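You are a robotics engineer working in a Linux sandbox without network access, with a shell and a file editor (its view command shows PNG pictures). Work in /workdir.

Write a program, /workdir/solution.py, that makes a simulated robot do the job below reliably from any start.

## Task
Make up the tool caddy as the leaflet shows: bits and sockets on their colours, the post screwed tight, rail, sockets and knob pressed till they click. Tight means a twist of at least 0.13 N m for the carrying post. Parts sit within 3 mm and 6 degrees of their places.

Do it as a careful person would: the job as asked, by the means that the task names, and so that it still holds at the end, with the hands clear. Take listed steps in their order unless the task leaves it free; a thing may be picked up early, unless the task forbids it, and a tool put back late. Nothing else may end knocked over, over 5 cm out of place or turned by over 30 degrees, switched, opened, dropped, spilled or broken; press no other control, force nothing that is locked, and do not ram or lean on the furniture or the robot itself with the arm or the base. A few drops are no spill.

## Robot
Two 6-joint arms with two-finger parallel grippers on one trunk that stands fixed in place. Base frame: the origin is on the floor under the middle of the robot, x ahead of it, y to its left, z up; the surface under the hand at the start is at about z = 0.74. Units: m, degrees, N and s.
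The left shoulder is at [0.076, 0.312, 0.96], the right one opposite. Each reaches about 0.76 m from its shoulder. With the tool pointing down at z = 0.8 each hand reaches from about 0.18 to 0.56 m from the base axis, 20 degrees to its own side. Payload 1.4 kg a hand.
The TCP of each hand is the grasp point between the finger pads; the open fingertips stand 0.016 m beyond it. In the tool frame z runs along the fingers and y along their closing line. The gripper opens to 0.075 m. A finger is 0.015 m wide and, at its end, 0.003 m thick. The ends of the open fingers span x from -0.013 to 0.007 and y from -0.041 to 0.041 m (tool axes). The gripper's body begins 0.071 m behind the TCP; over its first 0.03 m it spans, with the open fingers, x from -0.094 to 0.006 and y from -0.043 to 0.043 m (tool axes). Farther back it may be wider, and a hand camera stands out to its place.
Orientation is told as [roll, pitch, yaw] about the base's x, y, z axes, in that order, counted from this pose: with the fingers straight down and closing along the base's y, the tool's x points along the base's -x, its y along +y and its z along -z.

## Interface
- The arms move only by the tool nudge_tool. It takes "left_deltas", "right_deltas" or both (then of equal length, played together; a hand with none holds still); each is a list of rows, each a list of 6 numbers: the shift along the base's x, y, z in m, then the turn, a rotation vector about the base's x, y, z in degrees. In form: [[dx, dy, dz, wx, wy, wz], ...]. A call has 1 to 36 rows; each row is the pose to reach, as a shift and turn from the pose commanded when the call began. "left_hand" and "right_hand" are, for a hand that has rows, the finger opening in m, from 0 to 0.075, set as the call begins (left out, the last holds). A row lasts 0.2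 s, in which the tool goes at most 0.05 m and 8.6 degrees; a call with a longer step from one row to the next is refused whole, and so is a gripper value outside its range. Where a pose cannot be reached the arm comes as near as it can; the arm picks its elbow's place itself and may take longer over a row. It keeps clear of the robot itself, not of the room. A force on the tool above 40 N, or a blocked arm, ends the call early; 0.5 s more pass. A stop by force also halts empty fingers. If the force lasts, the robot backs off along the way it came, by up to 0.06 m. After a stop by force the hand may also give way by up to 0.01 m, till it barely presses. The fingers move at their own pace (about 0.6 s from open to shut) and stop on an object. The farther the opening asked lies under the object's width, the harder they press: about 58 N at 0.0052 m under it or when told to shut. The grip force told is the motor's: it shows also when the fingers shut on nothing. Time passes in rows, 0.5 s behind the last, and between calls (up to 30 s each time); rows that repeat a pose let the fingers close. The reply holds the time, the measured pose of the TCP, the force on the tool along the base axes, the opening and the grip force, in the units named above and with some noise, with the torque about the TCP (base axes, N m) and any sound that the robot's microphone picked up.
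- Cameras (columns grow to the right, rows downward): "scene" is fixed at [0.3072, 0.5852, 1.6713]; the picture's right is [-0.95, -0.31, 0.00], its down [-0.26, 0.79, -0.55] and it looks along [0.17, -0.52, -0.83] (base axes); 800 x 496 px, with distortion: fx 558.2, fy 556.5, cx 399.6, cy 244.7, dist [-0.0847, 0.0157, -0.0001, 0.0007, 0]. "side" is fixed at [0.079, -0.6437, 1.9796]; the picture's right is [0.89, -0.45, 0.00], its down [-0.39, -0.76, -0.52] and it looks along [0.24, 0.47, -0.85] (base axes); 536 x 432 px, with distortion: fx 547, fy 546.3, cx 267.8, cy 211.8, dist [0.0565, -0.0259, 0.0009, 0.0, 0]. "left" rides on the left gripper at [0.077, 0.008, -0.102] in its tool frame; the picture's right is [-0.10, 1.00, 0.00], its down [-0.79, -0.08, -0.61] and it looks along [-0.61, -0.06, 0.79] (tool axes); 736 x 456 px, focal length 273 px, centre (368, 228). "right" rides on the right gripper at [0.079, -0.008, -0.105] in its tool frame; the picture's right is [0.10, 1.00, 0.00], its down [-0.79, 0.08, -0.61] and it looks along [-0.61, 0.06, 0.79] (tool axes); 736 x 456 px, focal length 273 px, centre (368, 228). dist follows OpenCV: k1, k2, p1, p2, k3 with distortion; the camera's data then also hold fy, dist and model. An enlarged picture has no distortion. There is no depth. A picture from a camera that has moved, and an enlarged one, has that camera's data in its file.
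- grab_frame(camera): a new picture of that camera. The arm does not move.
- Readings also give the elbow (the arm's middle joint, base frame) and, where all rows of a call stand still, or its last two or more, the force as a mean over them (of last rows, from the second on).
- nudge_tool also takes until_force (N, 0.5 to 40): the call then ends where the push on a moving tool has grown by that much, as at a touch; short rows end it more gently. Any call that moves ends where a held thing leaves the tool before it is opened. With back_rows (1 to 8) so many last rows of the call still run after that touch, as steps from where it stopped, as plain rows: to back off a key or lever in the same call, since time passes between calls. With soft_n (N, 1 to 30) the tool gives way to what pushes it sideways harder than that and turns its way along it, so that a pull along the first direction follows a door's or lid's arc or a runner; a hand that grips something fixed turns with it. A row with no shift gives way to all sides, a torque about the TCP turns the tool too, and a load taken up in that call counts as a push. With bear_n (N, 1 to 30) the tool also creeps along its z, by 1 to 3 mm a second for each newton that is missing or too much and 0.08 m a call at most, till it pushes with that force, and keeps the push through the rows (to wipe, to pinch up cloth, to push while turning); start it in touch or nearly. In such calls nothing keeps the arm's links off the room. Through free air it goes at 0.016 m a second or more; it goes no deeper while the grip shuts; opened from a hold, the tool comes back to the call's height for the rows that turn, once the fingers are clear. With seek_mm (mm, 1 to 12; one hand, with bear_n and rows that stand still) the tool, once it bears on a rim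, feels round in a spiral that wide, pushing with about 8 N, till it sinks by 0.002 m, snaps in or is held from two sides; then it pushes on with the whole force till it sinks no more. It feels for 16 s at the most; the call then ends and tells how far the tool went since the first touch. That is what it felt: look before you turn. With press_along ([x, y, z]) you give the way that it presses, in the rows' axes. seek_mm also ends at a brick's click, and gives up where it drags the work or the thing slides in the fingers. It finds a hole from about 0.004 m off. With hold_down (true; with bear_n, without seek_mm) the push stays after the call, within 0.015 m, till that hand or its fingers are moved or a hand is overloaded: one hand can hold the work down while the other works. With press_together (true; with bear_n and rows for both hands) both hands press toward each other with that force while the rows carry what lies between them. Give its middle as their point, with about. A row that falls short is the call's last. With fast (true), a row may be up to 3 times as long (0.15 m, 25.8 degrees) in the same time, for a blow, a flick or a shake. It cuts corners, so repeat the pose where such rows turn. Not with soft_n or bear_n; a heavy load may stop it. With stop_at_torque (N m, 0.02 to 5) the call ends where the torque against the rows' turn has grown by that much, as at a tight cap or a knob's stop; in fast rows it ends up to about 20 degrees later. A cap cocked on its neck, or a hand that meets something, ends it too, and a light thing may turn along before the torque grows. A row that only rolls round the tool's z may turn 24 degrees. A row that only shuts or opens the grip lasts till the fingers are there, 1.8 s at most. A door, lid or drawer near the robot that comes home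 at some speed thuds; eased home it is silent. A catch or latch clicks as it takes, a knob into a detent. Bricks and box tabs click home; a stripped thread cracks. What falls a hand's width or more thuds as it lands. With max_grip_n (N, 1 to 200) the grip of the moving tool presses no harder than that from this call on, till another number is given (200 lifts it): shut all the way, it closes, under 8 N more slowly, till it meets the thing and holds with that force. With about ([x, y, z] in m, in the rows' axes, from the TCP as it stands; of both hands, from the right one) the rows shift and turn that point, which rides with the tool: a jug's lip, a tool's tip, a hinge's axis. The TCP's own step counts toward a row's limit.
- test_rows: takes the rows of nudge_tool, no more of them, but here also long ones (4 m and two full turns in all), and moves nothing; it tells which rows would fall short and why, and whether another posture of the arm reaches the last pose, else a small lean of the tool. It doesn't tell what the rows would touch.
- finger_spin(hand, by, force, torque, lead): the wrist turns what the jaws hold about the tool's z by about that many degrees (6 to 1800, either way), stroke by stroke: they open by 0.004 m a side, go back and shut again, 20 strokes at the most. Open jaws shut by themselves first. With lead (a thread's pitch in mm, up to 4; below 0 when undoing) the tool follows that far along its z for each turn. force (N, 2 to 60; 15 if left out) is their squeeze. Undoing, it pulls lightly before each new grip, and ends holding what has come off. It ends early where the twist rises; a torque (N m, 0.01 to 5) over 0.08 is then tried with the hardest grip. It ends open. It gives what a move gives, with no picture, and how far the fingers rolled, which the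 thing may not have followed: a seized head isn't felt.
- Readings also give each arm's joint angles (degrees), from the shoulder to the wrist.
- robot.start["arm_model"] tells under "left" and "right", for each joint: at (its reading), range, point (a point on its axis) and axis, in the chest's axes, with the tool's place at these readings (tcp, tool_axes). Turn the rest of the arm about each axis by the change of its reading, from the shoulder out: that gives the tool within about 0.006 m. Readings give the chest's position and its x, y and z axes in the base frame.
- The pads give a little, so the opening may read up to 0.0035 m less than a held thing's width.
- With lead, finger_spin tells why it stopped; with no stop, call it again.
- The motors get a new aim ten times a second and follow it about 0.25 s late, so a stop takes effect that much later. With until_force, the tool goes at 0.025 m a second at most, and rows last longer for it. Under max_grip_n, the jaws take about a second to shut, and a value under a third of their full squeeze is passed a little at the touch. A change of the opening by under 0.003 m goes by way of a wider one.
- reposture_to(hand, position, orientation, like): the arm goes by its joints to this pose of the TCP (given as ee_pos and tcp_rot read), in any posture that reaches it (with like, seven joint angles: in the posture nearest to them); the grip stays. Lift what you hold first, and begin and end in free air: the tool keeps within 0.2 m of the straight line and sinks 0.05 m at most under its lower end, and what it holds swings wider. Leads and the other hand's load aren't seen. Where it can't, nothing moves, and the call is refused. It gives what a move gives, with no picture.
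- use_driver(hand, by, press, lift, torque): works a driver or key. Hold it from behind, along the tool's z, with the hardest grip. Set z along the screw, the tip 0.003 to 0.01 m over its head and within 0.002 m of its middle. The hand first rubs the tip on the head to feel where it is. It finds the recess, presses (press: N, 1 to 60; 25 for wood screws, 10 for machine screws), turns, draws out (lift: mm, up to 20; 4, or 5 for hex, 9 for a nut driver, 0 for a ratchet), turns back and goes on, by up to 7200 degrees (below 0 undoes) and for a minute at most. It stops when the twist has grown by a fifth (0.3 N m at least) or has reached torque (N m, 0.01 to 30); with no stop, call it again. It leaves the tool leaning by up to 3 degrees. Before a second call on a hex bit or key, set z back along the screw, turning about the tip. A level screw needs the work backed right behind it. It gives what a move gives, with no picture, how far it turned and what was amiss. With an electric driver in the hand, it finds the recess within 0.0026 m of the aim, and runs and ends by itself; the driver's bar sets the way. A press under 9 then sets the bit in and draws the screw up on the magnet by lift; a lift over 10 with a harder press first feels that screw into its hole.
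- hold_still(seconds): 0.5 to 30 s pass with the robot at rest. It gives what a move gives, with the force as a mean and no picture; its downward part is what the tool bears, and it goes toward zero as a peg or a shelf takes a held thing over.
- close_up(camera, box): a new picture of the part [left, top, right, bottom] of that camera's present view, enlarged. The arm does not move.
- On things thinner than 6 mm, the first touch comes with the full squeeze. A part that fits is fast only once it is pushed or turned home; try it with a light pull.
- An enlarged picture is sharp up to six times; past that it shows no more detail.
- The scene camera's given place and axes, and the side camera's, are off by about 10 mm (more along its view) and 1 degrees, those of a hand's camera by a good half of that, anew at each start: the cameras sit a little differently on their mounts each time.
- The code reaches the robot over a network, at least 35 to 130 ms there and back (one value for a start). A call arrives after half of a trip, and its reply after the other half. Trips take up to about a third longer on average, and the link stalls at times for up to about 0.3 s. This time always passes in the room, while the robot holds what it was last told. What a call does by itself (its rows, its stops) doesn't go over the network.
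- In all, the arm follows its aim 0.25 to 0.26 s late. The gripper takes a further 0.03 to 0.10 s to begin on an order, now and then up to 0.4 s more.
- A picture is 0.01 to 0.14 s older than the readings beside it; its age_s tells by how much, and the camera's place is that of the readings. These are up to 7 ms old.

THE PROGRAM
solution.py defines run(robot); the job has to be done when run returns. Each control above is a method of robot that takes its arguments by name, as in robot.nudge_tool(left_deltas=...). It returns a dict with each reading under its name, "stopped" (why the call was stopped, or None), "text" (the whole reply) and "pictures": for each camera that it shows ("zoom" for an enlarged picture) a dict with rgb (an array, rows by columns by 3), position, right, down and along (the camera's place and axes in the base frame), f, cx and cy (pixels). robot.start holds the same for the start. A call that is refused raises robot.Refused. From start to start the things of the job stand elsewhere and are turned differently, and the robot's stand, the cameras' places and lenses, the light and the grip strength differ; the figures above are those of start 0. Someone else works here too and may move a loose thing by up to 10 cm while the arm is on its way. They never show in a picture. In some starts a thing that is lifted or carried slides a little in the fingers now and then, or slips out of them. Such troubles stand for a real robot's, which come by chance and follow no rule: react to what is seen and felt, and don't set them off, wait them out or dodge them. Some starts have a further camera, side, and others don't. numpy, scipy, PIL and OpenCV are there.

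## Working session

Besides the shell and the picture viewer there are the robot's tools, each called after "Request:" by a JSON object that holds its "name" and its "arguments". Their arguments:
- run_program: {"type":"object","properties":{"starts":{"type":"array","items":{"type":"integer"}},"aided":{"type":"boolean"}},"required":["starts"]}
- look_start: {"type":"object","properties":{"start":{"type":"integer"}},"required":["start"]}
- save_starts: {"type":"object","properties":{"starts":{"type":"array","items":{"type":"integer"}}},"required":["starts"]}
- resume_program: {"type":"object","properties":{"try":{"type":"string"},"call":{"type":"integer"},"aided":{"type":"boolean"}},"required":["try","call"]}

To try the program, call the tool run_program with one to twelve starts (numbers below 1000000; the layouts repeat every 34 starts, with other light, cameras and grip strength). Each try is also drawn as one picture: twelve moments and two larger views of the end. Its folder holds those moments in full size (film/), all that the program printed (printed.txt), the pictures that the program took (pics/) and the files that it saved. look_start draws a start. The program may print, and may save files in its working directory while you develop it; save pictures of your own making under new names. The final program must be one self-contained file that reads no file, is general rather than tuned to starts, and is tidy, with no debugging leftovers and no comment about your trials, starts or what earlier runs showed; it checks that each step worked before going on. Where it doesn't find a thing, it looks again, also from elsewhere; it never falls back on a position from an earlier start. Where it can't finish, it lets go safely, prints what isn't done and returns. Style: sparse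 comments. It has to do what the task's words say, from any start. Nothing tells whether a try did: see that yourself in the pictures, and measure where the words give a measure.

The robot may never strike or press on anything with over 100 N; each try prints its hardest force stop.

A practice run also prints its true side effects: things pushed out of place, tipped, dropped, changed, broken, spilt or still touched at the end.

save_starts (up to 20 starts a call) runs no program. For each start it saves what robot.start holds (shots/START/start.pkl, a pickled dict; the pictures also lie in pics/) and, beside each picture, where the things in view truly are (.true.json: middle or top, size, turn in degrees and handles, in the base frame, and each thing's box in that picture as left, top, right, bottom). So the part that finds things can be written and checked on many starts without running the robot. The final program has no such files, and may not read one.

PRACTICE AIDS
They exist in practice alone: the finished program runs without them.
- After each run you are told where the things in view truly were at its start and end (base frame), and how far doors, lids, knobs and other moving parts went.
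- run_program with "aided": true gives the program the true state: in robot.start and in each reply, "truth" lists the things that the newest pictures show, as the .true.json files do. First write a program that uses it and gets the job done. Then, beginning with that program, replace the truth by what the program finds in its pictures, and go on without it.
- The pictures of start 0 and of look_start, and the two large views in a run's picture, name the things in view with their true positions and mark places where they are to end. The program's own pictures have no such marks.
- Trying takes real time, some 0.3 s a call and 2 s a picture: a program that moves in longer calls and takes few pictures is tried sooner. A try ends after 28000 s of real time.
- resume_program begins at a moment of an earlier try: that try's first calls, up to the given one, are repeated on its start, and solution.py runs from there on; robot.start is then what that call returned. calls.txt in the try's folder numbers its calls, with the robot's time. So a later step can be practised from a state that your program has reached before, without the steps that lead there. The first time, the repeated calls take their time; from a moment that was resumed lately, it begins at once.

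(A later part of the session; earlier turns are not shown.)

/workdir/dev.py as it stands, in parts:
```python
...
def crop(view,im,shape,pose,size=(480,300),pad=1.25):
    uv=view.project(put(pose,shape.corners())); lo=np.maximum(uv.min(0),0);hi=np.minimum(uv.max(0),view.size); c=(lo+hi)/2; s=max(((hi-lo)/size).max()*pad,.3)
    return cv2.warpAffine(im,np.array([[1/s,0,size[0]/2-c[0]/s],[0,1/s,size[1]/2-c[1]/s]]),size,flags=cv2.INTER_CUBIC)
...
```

Request:
{"name": "run_program", "arguments": {"starts": [195,196,197,198,199,200,201,202,203,204]}}

```text
start 195: the program ran to its end; ended at 1606 s after 958 calls; force stops 0; side effects: none; picture: runs/054_start195/film.png
truly, at the start (base frame, m): caddy base middle [0.488, -0.115, 0.757], turned -90.0 degrees; bit holder middle [0.488, 0.353, 0.75], turned 175.0 degrees; red ringed bit middle [0.433, 0.11, 0.769], turned -90.0 degrees; orange ringed bit middle [0.478, 0.146, 0.769], turned -90.0 degrees; yellow ringed bit middle [0.433, 0.218, 0.769], turned -90.0 degrees; green ringed bit middle [0.478, 0.182, 0.769], turned -90.0 degrees; blue ringed bit middle [0.478, 0.11, 0.769], turned -90.0 degrees; purple ringed bit middle [0.433, 0.182, 0.769], turned -90.0 degrees; white ringed bit middle [0.478, 0.218, 0.769], turned -90.0 degrees; black ringed bit middle [0.433, 0.146, 0.769], turned -90.0 degrees; pocket level middle [0.612, 0.087, 0.755], turned -73.0 degrees; bit driver middle [0.466, -0.53, 0.756], turned -61.0 degrees; socket rail middle [0.518, -0.319, 0.753], turned 0.0 degrees; red ringed socket middle [0.337, -0.445, 0.754], turned -108.0 degrees; orange ringed socket middle [0.356, -0.176, 0.754], turned 122.0 degrees; yellow ringed socket middle [0.622, -0.482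, 0.758], turned -139.0 degrees
truly, at the end (base frame, m): caddy base middle [0.427, -0.1, 0.757], turned -89.0 degrees; bit holder middle [0.365, -0.101, 0.766], turned -89.0 degrees; red ringed bit middle [0.364, -0.024, 0.785], turned -140.0 degrees; orange ringed bit middle [0.365, -0.046, 0.785], turned 165.0 degrees; yellow ringed bit middle [0.364, -0.068, 0.785], turned -160.0 degrees; green ringed bit middle [0.365, -0.09, 0.785], turned -159.0 degrees; blue ringed bit middle [0.365, -0.112, 0.785], turned -159.0 degrees; purple ringed bit middle [0.365, -0.134, 0.785], turned -169.0 degrees; white ringed bit middle [0.365, -0.156, 0.785], turned -168.0 degrees; black ringed bit middle [0.365, -0.178, 0.785], turned -59.0 degrees; pocket level middle [0.455, -0.027, 0.767], turned -90.0 degrees; bit driver middle [0.496, -0.099, 0.769], turned -180.0 degrees; socket rail middle [0.413, -0.1, 0.766], turned -89.0 degrees; red ringed socket middle [0.412, -0.01, 0.78], turned -26.0 degrees; orange ringed socket middle [0.413, -0.046, 0.78], turned 124.0 degrees; yellow ringed socket middle [0.413, -0.082, 0.78], turned 2.0 degrees
yellow socket: it does not go in
purple socket: it is not where it was
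purple socket: it does not go in
purple socket: it does not go in
The caddy is made up.

start 196: the program ran to its end; ended at 1260 s after 826 calls; force stops 0; side effects: none; picture: runs/054_start196/film.png
truly, at the start (base frame, m): caddy base middle [0.568, -0.072, 0.757], turned -90.0 degrees; bit holder middle [0.289, 0.116, 0.75], turned 128.0 degrees; red ringed bit middle [0.504, 0.181, 0.769], turned -91.0 degrees; orange ringed bit middle [0.549, 0.217, 0.769], turned -91.0 degrees; yellow ringed bit middle [0.505, 0.289, 0.769], turned -91.0 degrees; green ringed bit middle [0.55, 0.253, 0.769], turned -91.0 degrees; blue ringed bit middle [0.549, 0.181, 0.769], turned -91.0 degrees; purple ringed bit middle [0.505, 0.253, 0.769], turned -91.0 degrees; white ringed bit middle [0.55, 0.289, 0.769], turned -91.0 degrees; black ringed bit middle [0.505, 0.217, 0.769], turned -91.0 degrees; pocket level middle [0.408, -0.053, 0.751], turned -83.0 degrees; bit driver middle [0.568, -0.421, 0.757], turned -90.0 degrees; socket rail middle [0.568, -0.269, 0.753], turned 0.0 degrees; red ringed socket middle [0.358, -0.389, 0.754], turned 126.0 degrees; orange ringed socket middle [0.744, -0.32, 0.754], turned -153.0 degrees; yellow ringed socket middle [0.54, -0.495, 0.754], turned -65.0 degrees
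truly, at the end (base frame, m): caddy base middle [0.446, -0.101, 0.757], turned -91.0 degrees; bit holder middle [0.384, -0.1, 0.766], turned -91.0 degrees; red ringed bit middle [0.385, -0.023, 0.785], turned -146.0 degrees; orange ringed bit middle [0.384, -0.045, 0.785], turned -171.0 degrees; yellow ringed bit middle [0.384, -0.067, 0.785], turned -161.0 degrees; green ringed bit middle [0.384, -0.089, 0.785], turned -171.0 degrees; blue ringed bit middle [0.383, -0.111, 0.785], turned -171.0 degrees; purple ringed bit middle [0.383, -0.133, 0.785], turned 179.0 degrees; white ringed bit middle [0.383, -0.155, 0.785], turned 179.0 degrees; black ringed bit middle [0.383, -0.177, 0.785], turned -89.0 degrees; pocket level middle [0.475, -0.029, 0.767], turned -91.0 degrees; bit driver middle [0.516, -0.1, 0.769], turned 179.0 degrees; socket rail middle [0.432, -0.101, 0.766], turned -91.0 degrees; red ringed socket middle [0.433, -0.011, 0.78], turned -117.0 degrees; orange ringed socket middle [0.433, -0.047, 0.78], turned -73.0 degrees; yellow ringed socket middle [0.433, -0.083, 0.78], turned -25.0 degrees
blue socket: it does not go in
purple socket: it does not go in
The caddy is made up.

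start 197: the program ran to its end; ended at 1175 s after 746 calls; force stops 0; side effects: none; picture: runs/054_start197/film.png
truly, at the start (base frame, m): caddy base middle [0.436, -0.091, 0.757], turned 179.0 degrees; bit holder middle [0.598, 0.153, 0.754], turned -90.0 degrees; red ringed bit middle [0.483, 0.11, 0.769], turned -90.0 degrees; orange ringed bit middle [0.528, 0.146, 0.769], turned -90.0 degrees; yellow ringed bit middle [0.483, 0.218, 0.769], turned -90.0 degrees; green ringed bit middle [0.528, 0.182, 0.769], turned -90.0 degrees; blue ringed bit middle [0.528, 0.11, 0.769], turned -90.0 degrees; purple ringed bit middle [0.483, 0.182, 0.769], turned -90.0 degrees; white ringed bit middle [0.528, 0.218, 0.769], turned -90.0 degrees; black ringed bit middle [0.483, 0.146, 0.769], turned -90.0 degrees; pocket level middle [0.68, -0.074, 0.751], turned -106.0 degrees; bit driver middle [0.539, -0.468, 0.757], turned 97.0 degrees; socket rail middle [0.55, -0.335, 0.753], turned -6.0 degrees; red ringed socket middle [0.351, -0.221, 0.754], turned -54.0 degrees; orange ringed socket middle [0.658, -0.24, 0.754], turned 13.0 degrees; yellow ringed socket middle [0.706, -0.215, 0.754], turned -61.0 degrees
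truly, at the end (base frame, m): caddy base middle [0.435, -0.091, 0.757], turned 179.0 degrees; bit holder middle [0.436, -0.029, 0.766], turned 179.0 degrees; red ringed bit middle [0.512, -0.03, 0.785], turned -112.0 degrees; orange ringed bit middle [0.491, -0.03, 0.785], turned -72.0 degrees; yellow ringed bit middle [0.469, -0.029, 0.785], turned -91.0 degrees; green ringed bit middle [0.446, -0.029, 0.785], turned -79.0 degrees; blue ringed bit middle [0.425, -0.028, 0.785], turned -81.0 degrees; purple ringed bit middle [0.403, -0.028, 0.785], turned 60.0 degrees; white ringed bit middle [0.381, -0.028, 0.785], turned -135.0 degrees; black ringed bit middle [0.359, -0.027, 0.785], turned 56.0 degrees; pocket level middle [0.506, -0.121, 0.767], turned 179.0 degrees; bit driver middle [0.432, -0.16, 0.769], turned 89.0 degrees; socket rail middle [0.435, -0.077, 0.766], turned 179.0 degrees; red ringed socket middle [0.525, -0.079, 0.78], turned -146.0 degrees; orange ringed socket middle [0.489, -0.079, 0.78], turned -90.0 degrees; yellow ringed socket middle [0.453, -0.078, 0.78], turned 47.0 degrees
The caddy is made up.

start 198: the program ran to its end; ended at 1560 s after 1062 calls; force stops 0; side effects: none; picture: runs/054_start198/film.png
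truly, at the start (base frame, m): caddy base middle [0.502, -0.117, 0.757], turned -91.0 degrees; bit holder middle [0.312, 0.059, 0.75], turned 114.0 degrees; red ringed bit middle [0.453, 0.144, 0.769], turned -86.0 degrees; orange ringed bit middle [0.495, 0.183, 0.769], turned -86.0 degrees; yellow ringed bit middle [0.446, 0.252, 0.769], turned -86.0 degrees; green ringed bit middle [0.493, 0.219, 0.769], turned -86.0 degrees; blue ringed bit middle [0.498, 0.147, 0.769], turned -86.0 degrees; purple ringed bit middle [0.448, 0.216, 0.769], turned -86.0 degrees; white ringed bit middle [0.49, 0.255, 0.769], turned -86.0 degrees; black ringed bit middle [0.45, 0.18, 0.769], turned -86.0 degrees; pocket level middle [0.702, 0.24, 0.751], turned -146.0 degrees; bit driver middle [0.428, -0.451, 0.758], turned -178.0 degrees; socket rail middle [0.518, -0.319, 0.753], turned 0.0 degrees; red ringed socket middle [0.615, -0.402, 0.758], turned -65.0 degrees; orange ringed socket middle [0.567, -0.572, 0.754], turned 79.0 degrees; yellow ringed socket middle [0.548, -0.36, 0.758], turned -54.0 degrees
truly, at the end (base frame, m): caddy base middle [0.44, -0.117, 0.757], turned -89.0 degrees; bit holder middle [0.377, -0.119, 0.766], turned -89.0 degrees; red ringed bit middle [0.375, -0.042, 0.785], turned -171.0 degrees; orange ringed bit middle [0.376, -0.064, 0.785], turned 179.0 degrees; yellow ringed bit middle [0.376, -0.086, 0.785], turned 152.0 degrees; green ringed bit middle [0.377, -0.108, 0.785], turned -158.0 degrees; blue ringed bit middle [0.377, -0.13, 0.785], turned -119.0 degrees; purple ringed bit middle [0.378, -0.152, 0.785], turned -168.0 degrees; white ringed bit middle [0.379, -0.174, 0.785], turned -88.0 degrees; black ringed bit middle [0.379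, -0.196, 0.785], turned -39.0 degrees; pocket level middle [0.466, -0.044, 0.767], turned 91.0 degrees; bit driver middle [0.509, -0.114, 0.769], turned -178.0 degrees; socket rail middle [0.426, -0.117, 0.766], turned -89.0 degrees; red ringed socket middle [0.423, -0.027, 0.78], turned -32.0 degrees; orange ringed socket middle [0.424, -0.063, 0.78], turned 143.0 degrees; yellow ringed socket middle [0.425, -0.099, 0.78], turned -180.0 degrees
base: the base has shifted
base: the base has shifted
base: the base has shifted
green socket: it does not go in
purple socket: it does not go in
The caddy is made up.

start 199: the program ran to its end; ended at 1513 s after 1017 calls; force stops 0; side effects: none; picture: runs/054_start199/film.png
truly, at the start (base frame, m): caddy base middle [0.518, 0.028, 0.757], turned -90.0 degrees; bit holder middle [0.629, 0.275, 0.754], turned 84.0 degrees; red ringed bit middle [0.453, 0.251, 0.769], turned -90.0 degrees; orange ringed bit middle [0.498, 0.287, 0.769], turned -90.0 degrees; yellow ringed bit middle [0.453, 0.359, 0.769], turned -90.0 degrees; green ringed bit middle [0.498, 0.323, 0.769], turned -90.0 degrees; blue ringed bit middle [0.498, 0.251, 0.769], turned -90.0 degrees; purple ringed bit middle [0.453, 0.323, 0.769], turned -90.0 degrees; white ringed bit middle [0.498, 0.359, 0.769], turned -90.0 degrees; black ringed bit middle [0.453, 0.287, 0.769], turned -90.0 degrees; pocket level middle [0.541, 0.455, 0.751], turned 161.0 degrees; bit driver middle [0.557, -0.325, 0.758], turned -84.0 degrees; socket rail middle [0.524, -0.202, 0.753], turned -5.0 degrees; red ringed socket middle [0.458, -0.256, 0.758], turned -127.0 degrees; orange ringed socket middle [0.338, 0.095, 0.754], turned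 -124.0 degrees; yellow ringed socket middle [0.382, -0.026, 0.754], turned 154.0 degrees
truly, at the end (base frame, m): caddy base middle [0.396, 0.037, 0.757], turned -89.0 degrees; bit holder middle [0.334, 0.037, 0.766], turned -90.0 degrees; red ringed bit middle [0.334, 0.115, 0.785], turned -67.0 degrees; orange ringed bit middle [0.334, 0.092, 0.785], turned -80.0 degrees; yellow ringed bit middle [0.334, 0.07, 0.785], turned 131.0 degrees; green ringed bit middle [0.334, 0.048, 0.785], turned 88.0 degrees; blue ringed bit middle [0.334, 0.026, 0.785], turned 91.0 degrees; purple ringed bit middle [0.334, 0.005, 0.785], turned -129.0 degrees; white ringed bit middle [0.335, -0.017, 0.785], turned 109.0 degrees; black ringed bit middle [0.334, -0.04, 0.785], turned 156.0 degrees; pocket level middle [0.423, 0.11, 0.767], turned 91.0 degrees; bit driver middle [0.465, 0.039, 0.769], turned -179.0 degrees; socket rail middle [0.382, 0.037, 0.766], turned -89.0 degrees; red ringed socket middle [0.381, 0.127, 0.78], turned -54.0 degrees; orange ringed socket middle [0.382, 0.091, 0.78], turned -14.0 degrees; yellow ringed socket middle [0.382, 0.055, 0.78], turned -173.0 degrees
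red socket: it does not go in
yellow socket: it is not where it was
purple socket: it does not go in
holder: it slipped out of the fingers
The caddy is made up.

start 200: the program ran to its end; ended at 1303 s after 829 calls; force stops 0; side effects: none; picture: runs/054_start200/film.png
truly, at the start (base frame, m): caddy base middle [0.511, -0.118, 0.757], turned -92.0 degrees; bit holder middle [0.569, 0.166, 0.754], turned -131.0 degrees; red ringed bit middle [0.433, 0.11, 0.769], turned -90.0 degrees; orange ringed bit middle [0.478, 0.146, 0.769], turned -90.0 degrees; yellow ringed bit middle [0.433, 0.218, 0.769], turned -90.0 degrees; green ringed bit middle [0.478, 0.182, 0.769], turned -90.0 degrees; blue ringed bit middle [0.478, 0.11, 0.769], turned -90.0 degrees; purple ringed bit middle [0.433, 0.182, 0.769], turned -90.0 degrees; white ringed bit middle [0.478, 0.218, 0.769], turned -90.0 degrees; black ringed bit middle [0.433, 0.146, 0.769], turned -90.0 degrees; pocket level middle [0.547, 0.34, 0.751], turned 118.0 degrees; bit driver middle [0.518, -0.471, 0.757], turned -90.0 degrees; socket rail middle [0.358, -0.438, 0.749], turned 93.0 degrees; red ringed socket middle [0.654, -0.185, 0.754], turned -164.0 degrees; orange ringed socket middle [0.419, -0.293, 0.758], turned -148.0 degrees; yellow ringed socket middle [0.752, -0.353, 0.754], turned -134.0 degrees
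truly, at the end (base frame, m): caddy base middle [0.451, -0.125, 0.757], turned -93.0 degrees; bit holder middle [0.389, -0.123, 0.766], turned -93.0 degrees; red ringed bit middle [0.393, -0.046, 0.785], turned -174.0 degrees; orange ringed bit middle [0.392, -0.068, 0.785], turned -174.0 degrees; yellow ringed bit middle [0.391, -0.09, 0.785], turned 145.0 degrees; green ringed bit middle [0.39, -0.112, 0.785], turned -173.0 degrees; blue ringed bit middle [0.389, -0.134, 0.785], turned 175.0 degrees; purple ringed bit middle [0.388, -0.155, 0.785], turned -63.0 degrees; white ringed bit middle [0.386, -0.178, 0.785], turned -78.0 degrees; black ringed bit middle [0.385, -0.199, 0.785], turned -51.0 degrees; pocket level middle [0.482, -0.055, 0.767], turned 87.0 degrees; bit driver middle [0.52, -0.129, 0.769], turned 177.0 degrees; socket rail middle [0.437, -0.124, 0.766], turned -93.0 degrees; red ringed socket middle [0.441, -0.034, 0.78], turned -127.0 degrees; orange ringed socket middle [0.44, -0.07, 0.78], turned -39.0 degrees; yellow ringed socket middle [0.438, -0.106, 0.78], turned -125.0 degrees
white bit: it has shifted
white bit: it does not go in
white bit: it does not go in
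The caddy is made up.

start 201: the program ran to its end; ended at 1305 s after 863 calls; force stops 0; side effects: none; picture: runs/054_start201/film.png
truly, at the start (base frame, m): caddy base middle [0.522, 0.035, 0.757], turned -87.0 degrees; bit holder middle [0.689, 0.382, 0.75], turned 96.0 degrees; red ringed bit middle [0.464, 0.275, 0.769], turned -85.0 degrees; orange ringed bit middle [0.506, 0.314, 0.769], turned -85.0 degrees; yellow ringed bit middle [0.455, 0.382, 0.769], turned -85.0 degrees; green ringed bit middle [0.503, 0.35, 0.769], turned -85.0 degrees; blue ringed bit middle [0.508, 0.278, 0.769], turned -85.0 degrees; purple ringed bit middle [0.458, 0.346, 0.769], turned -85.0 degrees; white ringed bit middle [0.5, 0.386, 0.769], turned -85.0 degrees; black ringed bit middle [0.461, 0.31, 0.769], turned -85.0 degrees; pocket level middle [0.473, 0.221, 0.755], turned -168.0 degrees; bit driver middle [0.519, -0.321, 0.757], turned -90.0 degrees; socket rail middle [0.518, -0.169, 0.753], turned 0.0 degrees; red ringed socket middle [0.538, -0.279, 0.758], turned 89.0 degrees; orange ringed socket middle [0.381, 0.058, 0.754], turned -100.0 degrees; yellow ringed socket middle [0.342, -0.395, 0.754], turned -42.0 degrees
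truly, at the end (base frame, m): caddy base middle [0.411, 0.055, 0.757], turned -86.0 degrees; bit holder middle [0.349, 0.051, 0.766], turned -86.0 degrees; red ringed bit middle [0.343, 0.128, 0.785], turned -14.0 degrees; orange ringed bit middle [0.345, 0.106, 0.785], turned -164.0 degrees; yellow ringed bit middle [0.346, 0.084, 0.785], turned 140.0 degrees; green ringed bit middle [0.348, 0.062, 0.785], turned -113.0 degrees; blue ringed bit middle [0.349, 0.04, 0.785], turned 147.0 degrees; purple ringed bit middle [0.351, 0.018, 0.785], turned 108.0 degrees; white ringed bit middle [0.352, -0.004, 0.785], turned -155.0 degrees; black ringed bit middle [0.353, -0.025, 0.785], turned 148.0 degrees; pocket level middle [0.435, 0.128, 0.767], turned 94.0 degrees; bit driver middle [0.481, 0.059, 0.769], turned -176.0 degrees; socket rail middle [0.397, 0.054, 0.766], turned -86.0 degrees; red ringed socket middle [0.391, 0.144, 0.78], turned 141.0 degrees; orange ringed socket middle [0.394, 0.107, 0.78], turned -47.0 degrees; yellow ringed socket middle [0.396, 0.072, 0.78], turned 82.0 degrees
blue socket: it does not go in
holder: it is not where it was
The caddy is made up.

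start 202: the program ran to its end; ended at 2123 s after 1559 calls; force stops 0; side effects: none; picture: runs/054_start202/film.png
truly, at the start (base frame, m): caddy base middle [0.497, 0.025, 0.757], turned -91.0 degrees; bit holder middle [0.436, 0.496, 0.75], turned 0.0 degrees; red ringed bit middle [0.433, 0.26, 0.769], turned -90.0 degrees; orange ringed bit middle [0.478, 0.296, 0.769], turned -90.0 degrees; yellow ringed bit middle [0.433, 0.368, 0.769], turned -90.0 degrees; green ringed bit middle [0.478, 0.332, 0.769], turned -90.0 degrees; blue ringed bit middle [0.478, 0.26, 0.769], turned -90.0 degrees; purple ringed bit middle [0.433, 0.332, 0.769], turned -90.0 degrees; white ringed bit middle [0.478, 0.368, 0.769], turned -90.0 degrees; black ringed bit middle [0.433, 0.296, 0.769], turned -90.0 degrees; pocket level middle [0.351, 0.243, 0.751], turned 31.0 degrees; bit driver middle [0.518, -0.321, 0.757], turned -90.0 degrees; socket rail middle [0.518, -0.169, 0.753], turned 0.0 degrees; red ringed socket middle [0.663, 0.039, 0.754], turned -135.0 degrees; orange ringed socket middle [0.379, -0.207, 0.754], turned -97.0 degrees; yellow ringed socket middle [0.327, -0.185, 0.754], turned 51.0 degrees
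truly, at the end (base frame, m): caddy base middle [0.394, 0.053, 0.757], turned -90.0 degrees; bit holder middle [0.332, 0.054, 0.766], turned -91.0 degrees; red ringed bit middle [0.332, 0.131, 0.785], turned -81.0 degrees; orange ringed bit middle [0.332, 0.109, 0.785], turned -80.0 degrees; yellow ringed bit middle [0.332, 0.087, 0.785], turned 130.0 degrees; green ringed bit middle [0.332, 0.065, 0.785], turned -111.0 degrees; blue ringed bit middle [0.332, 0.043, 0.785], turned 99.0 degrees; purple ringed bit middle [0.332, 0.021, 0.785], turned -161.0 degrees; white ringed bit middle [0.331, -0.001, 0.785], turned 145.0 degrees; black ringed bit middle [0.331, -0.023, 0.785], turned 159.0 degrees; pocket level middle [0.423, 0.125, 0.767], turned -90.0 degrees; bit driver middle [0.464, 0.053, 0.769], turned 180.0 degrees; socket rail middle [0.508, -0.146, 0.753], turned 4.0 degrees; red ringed socket middle [0.663, 0.039, 0.754], turned -135.0 degrees; orange ringed socket middle [0.307, -0.111, 0.754], turned -46.0 degrees; yellow ringed socket middle [0.327, -0.185, 0.754], turned 51.0 degrees
driver: it slipped out of the fingers
A view is left out: stopped in row 3 (left hand): the held thing left the tool; the commanded pose is now the measured one
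rail: it slipped out of the fingers
A view is left out: stopped in row 1 (right hand): the held thing left the tool; the commanded pose is now the measured one
rail: it is not where it was
white bit: the arm does not get there
rail: it slipped out of the fingers
A view is left out: stopped in row 1 (right hand): the held thing left the tool; the commanded pose is now the measured one
rail: it slipped out of the fingers
A view is left out: stopped in row 1 (right hand): the held thing left the tool; the commanded pose is now the measured one
rail: it is not where it was
Not done: rail, red socket, orange socket, yellow socket, green socket, blue socket, purple socket

start 203: the program ran to its end; ended at 1312 s after 822 calls; force stops 0; side effects: none; picture: runs/054_start203/film.png
truly, at the start (base frame, m): caddy base middle [0.49, 0.027, 0.757], turned -88.0 degrees; bit holder middle [0.555, 0.351, 0.754], turned -91.0 degrees; red ringed bit middle [0.44, 0.31, 0.769], turned -91.0 degrees; orange ringed bit middle [0.485, 0.345, 0.769], turned -91.0 degrees; yellow ringed bit middle [0.442, 0.418, 0.769], turned -91.0 degrees; green ringed bit middle [0.486, 0.381, 0.769], turned -91.0 degrees; blue ringed bit middle [0.485, 0.309, 0.769], turned -91.0 degrees; purple ringed bit middle [0.441, 0.382, 0.769], turned -91.0 degrees; white ringed bit middle [0.487, 0.417, 0.769], turned -91.0 degrees; black ringed bit middle [0.44, 0.346, 0.769], turned -91.0 degrees; pocket level middle [0.297, 0.179, 0.751], turned -149.0 degrees; bit driver middle [0.519, -0.321, 0.757], turned -90.0 degrees; socket rail middle [0.518, -0.169, 0.753], turned 0.0 degrees; red ringed socket middle [0.652, -0.053, 0.754], turned -52.0 degrees; orange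 ringed socket middle [0.352, -0.178, 0.754], turned -17.0 degrees; yellow ringed socket middle [0.298, -0.108, 0.754], turned -51.0 degrees
truly, at the end (base frame, m): caddy base middle [0.41, 0.064, 0.757], turned -88.0 degrees; bit holder middle [0.347, 0.062, 0.766], turned -88.0 degrees; red ringed bit middle [0.345, 0.139, 0.785], turned -80.0 degrees; orange ringed bit middle [0.346, 0.118, 0.785], turned -77.0 degrees; yellow ringed bit middle [0.346, 0.096, 0.785], turned -179.0 degrees; green ringed bit middle [0.347, 0.073, 0.785], turned 91.0 degrees; blue ringed bit middle [0.348, 0.051, 0.785], turned -117.0 degrees; purple ringed bit middle [0.349, 0.029, 0.785], turned 100.0 degrees; white ringed bit middle [0.349, 0.007, 0.785], turned -100.0 degrees; black ringed bit middle [0.35, -0.015, 0.785], turned 170.0 degrees; pocket level middle [0.436, 0.137, 0.767], turned 92.0 degrees; bit driver middle [0.478, 0.067, 0.769], turned -179.0 degrees; socket rail middle [0.396, 0.063, 0.766], turned -88.0 degrees; red ringed socket middle [0.393, 0.153, 0.78], turned 6.0 degrees; orange ringed socket middle [0.394, 0.117, 0.78], turned -78.0 degrees; yellow ringed socket middle [0.395, 0.081, 0.78], turned 130.0 degrees
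red socket: it does not go in
The caddy is made up.

start 204: the program ran to its end; ended at 1383 s after 846 calls; force stops 0; side effects: none; picture: runs/054_start204/film.png
truly, at the start (base frame, m): caddy base middle [0.485, 0.031, 0.757], turned -95.0 degrees; bit holder middle [0.539, 0.317, 0.754], turned 74.0 degrees; red ringed bit middle [0.433, 0.26, 0.769], turned -90.0 degrees; orange ringed bit middle [0.478, 0.296, 0.769], turned -90.0 degrees; yellow ringed bit middle [0.433, 0.368, 0.769], turned -90.0 degrees; green ringed bit middle [0.478, 0.332, 0.769], turned -90.0 degrees; blue ringed bit middle [0.478, 0.26, 0.769], turned -90.0 degrees; purple ringed bit middle [0.433, 0.332, 0.769], turned -90.0 degrees; white ringed bit middle [0.478, 0.368, 0.769], turned -90.0 degrees; black ringed bit middle [0.433, 0.296, 0.769], turned -90.0 degrees; pocket level middle [0.711, 0.359, 0.751], turned 67.0 degrees; bit driver middle [0.47, -0.424, 0.753], turned -94.0 degrees; socket rail middle [0.518, -0.169, 0.753], turned 0.0 degrees; red ringed socket middle [0.466, -0.335, 0.758], turned 93.0 degrees; orange ringed socket middle [0.632, 0.002, 0.754], turned -130.0 degrees; yellow ringed socket middle [0.582, -0.345, 0.758], turned -117.0 degrees
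truly, at the end (base frame, m): caddy base middle [0.396, 0.048, 0.757], turned -95.0 degrees; bit holder middle [0.335, 0.054, 0.766], turned -95.0 degrees; red ringed bit middle [0.342, 0.131, 0.785], turned -85.0 degrees; orange ringed bit middle [0.34, 0.109, 0.785], turned -175.0 degrees; yellow ringed bit middle [0.338, 0.087, 0.785], turned 125.0 degrees; green ringed bit middle [0.336, 0.065, 0.785], turned -105.0 degrees; blue ringed bit middle [0.334, 0.043, 0.785], turned 103.0 degrees; purple ringed bit middle [0.332, 0.021, 0.785], turned 104.0 degrees; white ringed bit middle [0.329, 0.0, 0.785], turned -136.0 degrees; black ringed bit middle [0.327, -0.022, 0.785], turned -175.0 degrees; pocket level middle [0.431, 0.118, 0.767], turned -95.0 degrees; bit driver middle [0.465, 0.042, 0.769], turned 175.0 degrees; socket rail middle [0.383, 0.049, 0.766], turned -95.0 degrees; red ringed socket middle [0.391, 0.139, 0.78], turned 146.0 degrees; orange ringed socket middle [0.387, 0.103, 0.78], turned -124.0 degrees; yellow ringed socket middle [0.384, 0.067, 0.78], turned -51.0 degrees
orange socket: it does not go in
orange socket: it does not go in
The caddy is made up.
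```

```bash
cd /workdir; cp solution.py solution_054.py; cp -r src src_old11; ls runs/054_start195 runs/054_start195/film; for s in 195 196 197 198 199 200 201 202 203 204; do echo $s $(grep -c -i "snap" runs/054_start$s/calls.txt) $(grep -c -i "thud" runs/054_start$s/calls.txt) $(ls runs/054_start$s/pics | wc -l); done; head -c 1200 runs/054_start202/calls.txt
```

```text
runs/054_start195:
calls.txt
film
film.png
pics
printed.txt
solution.py

runs/054_start195/film:
00_0s.png
01_52s.png
02_101s.png
03_159s.png
04_248s.png
05_392s.png
06_542s.png
07_742s.png
08_914s.png
09_1127s.png
10_1319s.png
11_1606s.png
195 0 0 266
196 0 0 218
197 0 0 210
198 0 0 286
199 0 0 294
200 0 0 222
201 0 0 260
202 0 0 672
203 0 0 236
204 0 0 236
1 1.7 s nudge_tool
2 3.6 s nudge_tool
3 5.0 s nudge_tool
4 5.1 s close_up
5 6.9 s nudge_tool
6 7.0 s close_up
7 8.6 s nudge_tool
8 8.6 s close_up
9 10.6 s nudge_tool
10 10.7 s close_up
11 12.9 s nudge_tool
12 12.9 s close_up
13 14.7 s nudge_tool
14 14.8 s close_up
15 16.4 s nudge_tool
16 17.8 s nudge_tool
17 17.8 s close_up
18 19.6 s nudge_tool
19 19.7 s close_up
20 21.3 s nudge_tool
21 21.4 s close_up
22 23.3 s nudge_tool
23 23.4 s close_up
24 25.6 s nudge_tool
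25 25.7 s close_up
26 27.7 s nudge_tool
27 27.8 s close_up
28 31.8 s nudge_tool
29 31.9 s close_up
30 33.9 s nudge_tool
31 33.9 s close_up
32 36.3 s nudge_tool
33 36.4 s close_up
34 38.8 s nudge_tool
35 38.9 s close_up
36 41.3 s nudge_tool
37 41.3 s close_up
38 44.1 s nudge_tool
39 44.2 s close_up
40 47.4 s nudge_tool
41 47.5 s close_up
42 49.6 s nudge_tool
43 49.7 s close_up
44 53.0 s nudge_tool
45 55.2 s nudge_tool
46 57.4 s nudge_tool
47 59.5 s nudge_tool
48 59.6 s close_up
49 61.2 s nudge_tool
50 61.3 s close_up
51 63.5 s nudge_tool
52 63.6 s close_up
53 66.6 s nudge_tool
54 66.6 s close_up
55 68.6 s nudge_tool
56 68.7 s close_up
57 70.7 s nudge_tool
58 70.8 s close_up
59 73.0 s nudge_tool
60 73.0 s close_up
61 75.0 s n
```

View /workdir/runs/054_start202/film.png

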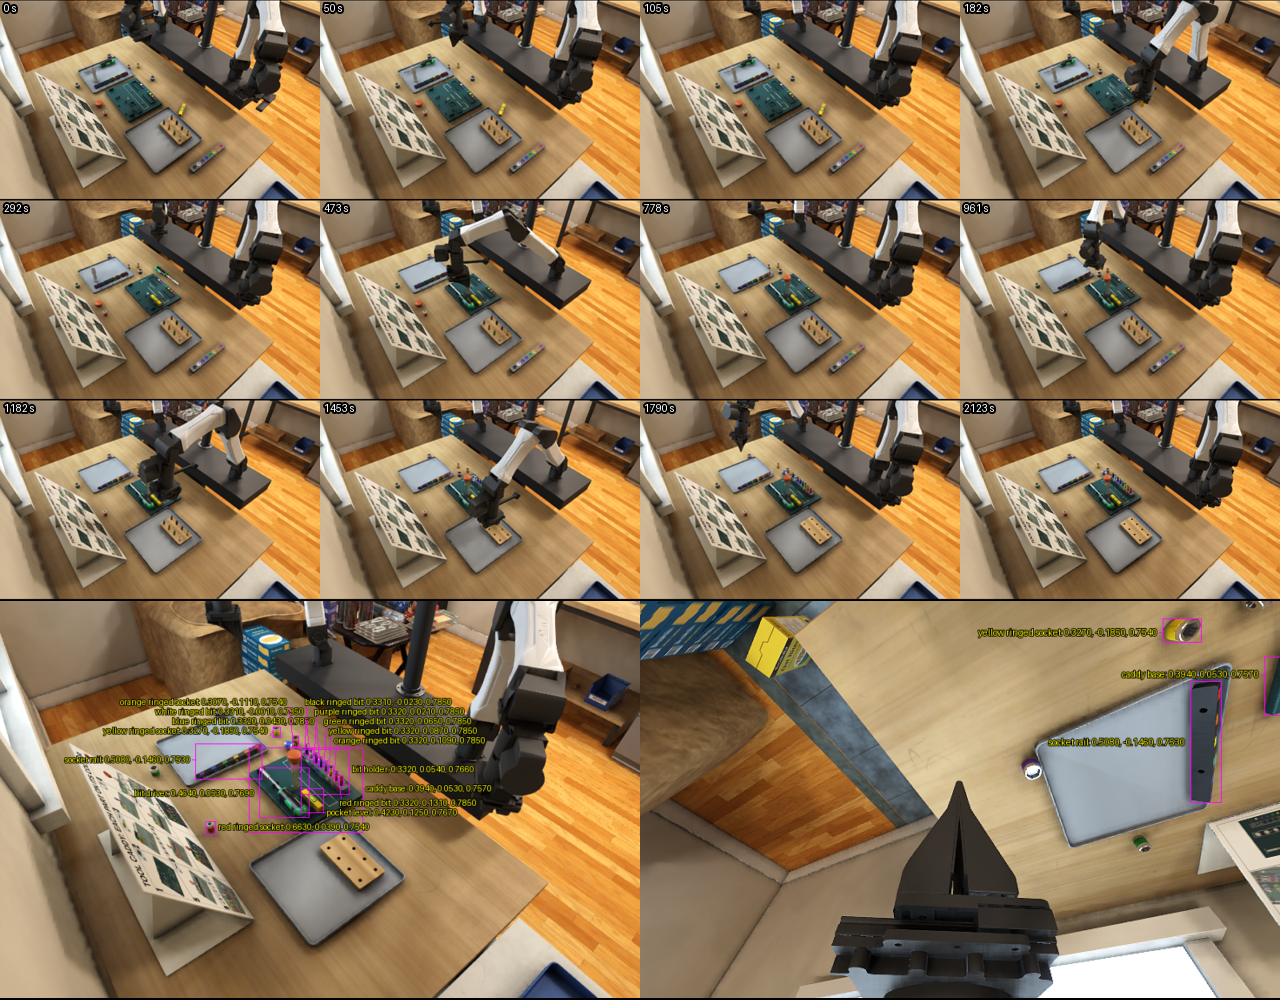

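```bash
cd /workdir; python3 - <<'EOF'
from PIL import Image, ImageDraw
import glob
ims=[]
for s in [195,196,197,198,199,200,201,203,204]:
    f=sorted(glob.glob(f'runs/054_start{s}/film/*.png'))[-1]
    im=Image.open(f).convert('RGB'); print(s, im.size, sorted(glob.glob(f'runs/054_start{s}/pics/*.png'))[-3:])
    W,H=im.size
    c=im.crop((int(W*.28),int(H*.28),int(W*.62),int(H*.64))).resize((520,344),Image.LANCZOS)
    ImageDraw.Draw(c).text((4,4),str(s),fill='yellow'); ims.append(c)
M=Image.new('RGB',(1560,344*3))
for i,c in enumerate(ims): M.paste(c,((i%3)*520,(i//3)*344))
M.save('o.png')
EOF
```

```text
195 (640, 400) ['runs/054_start195/pics/974_zoom.png', 'runs/054_start195/pics/976_zoom.png', 'runs/054_start195/pics/988_zoom.png']
196 (640, 400) ['runs/054_start196/pics/879_zoom.png', 'runs/054_start196/pics/881_zoom.png', 'runs/054_start196/pics/883_zoom.png']
197 (640, 400) ['runs/054_start197/pics/796_zoom.png', 'runs/054_start197/pics/800_zoom.png', 'runs/054_start197/pics/802_zoom.png']
198 (640, 400) ['runs/054_start198/pics/983_zoom.png', 'runs/054_start198/pics/987_zoom.png', 'runs/054_start198/pics/995_zoom.png']
199 (640, 400) ['runs/054_start199/pics/981_zoom.png', 'runs/054_start199/pics/991_zoom.png', 'runs/054_start199/pics/995_zoom.png']
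200 (640, 400) ['runs/054_start200/pics/884_zoom.png', 'runs/054_start200/pics/886_zoom.png', 'runs/054_start200/pics/888_zoom.png']
201 (640, 400) ['runs/054_start201/pics/918_zoom.png', 'runs/054_start201/pics/920_zoom.png', 'runs/054_start201/pics/922_zoom.png']
203 (640, 400) ['runs/054_start203/pics/878_zoom.png', 'runs/054_start203/pics/880_zoom.png', 'runs/054_start203/pics/882_zoom.png']
204 (640, 400) ['runs/054_start204/pics/903_zoom.png', 'runs/054_start204/pics/905_zoom.png', 'runs/054_start204/pics/907_zoom.png']
```

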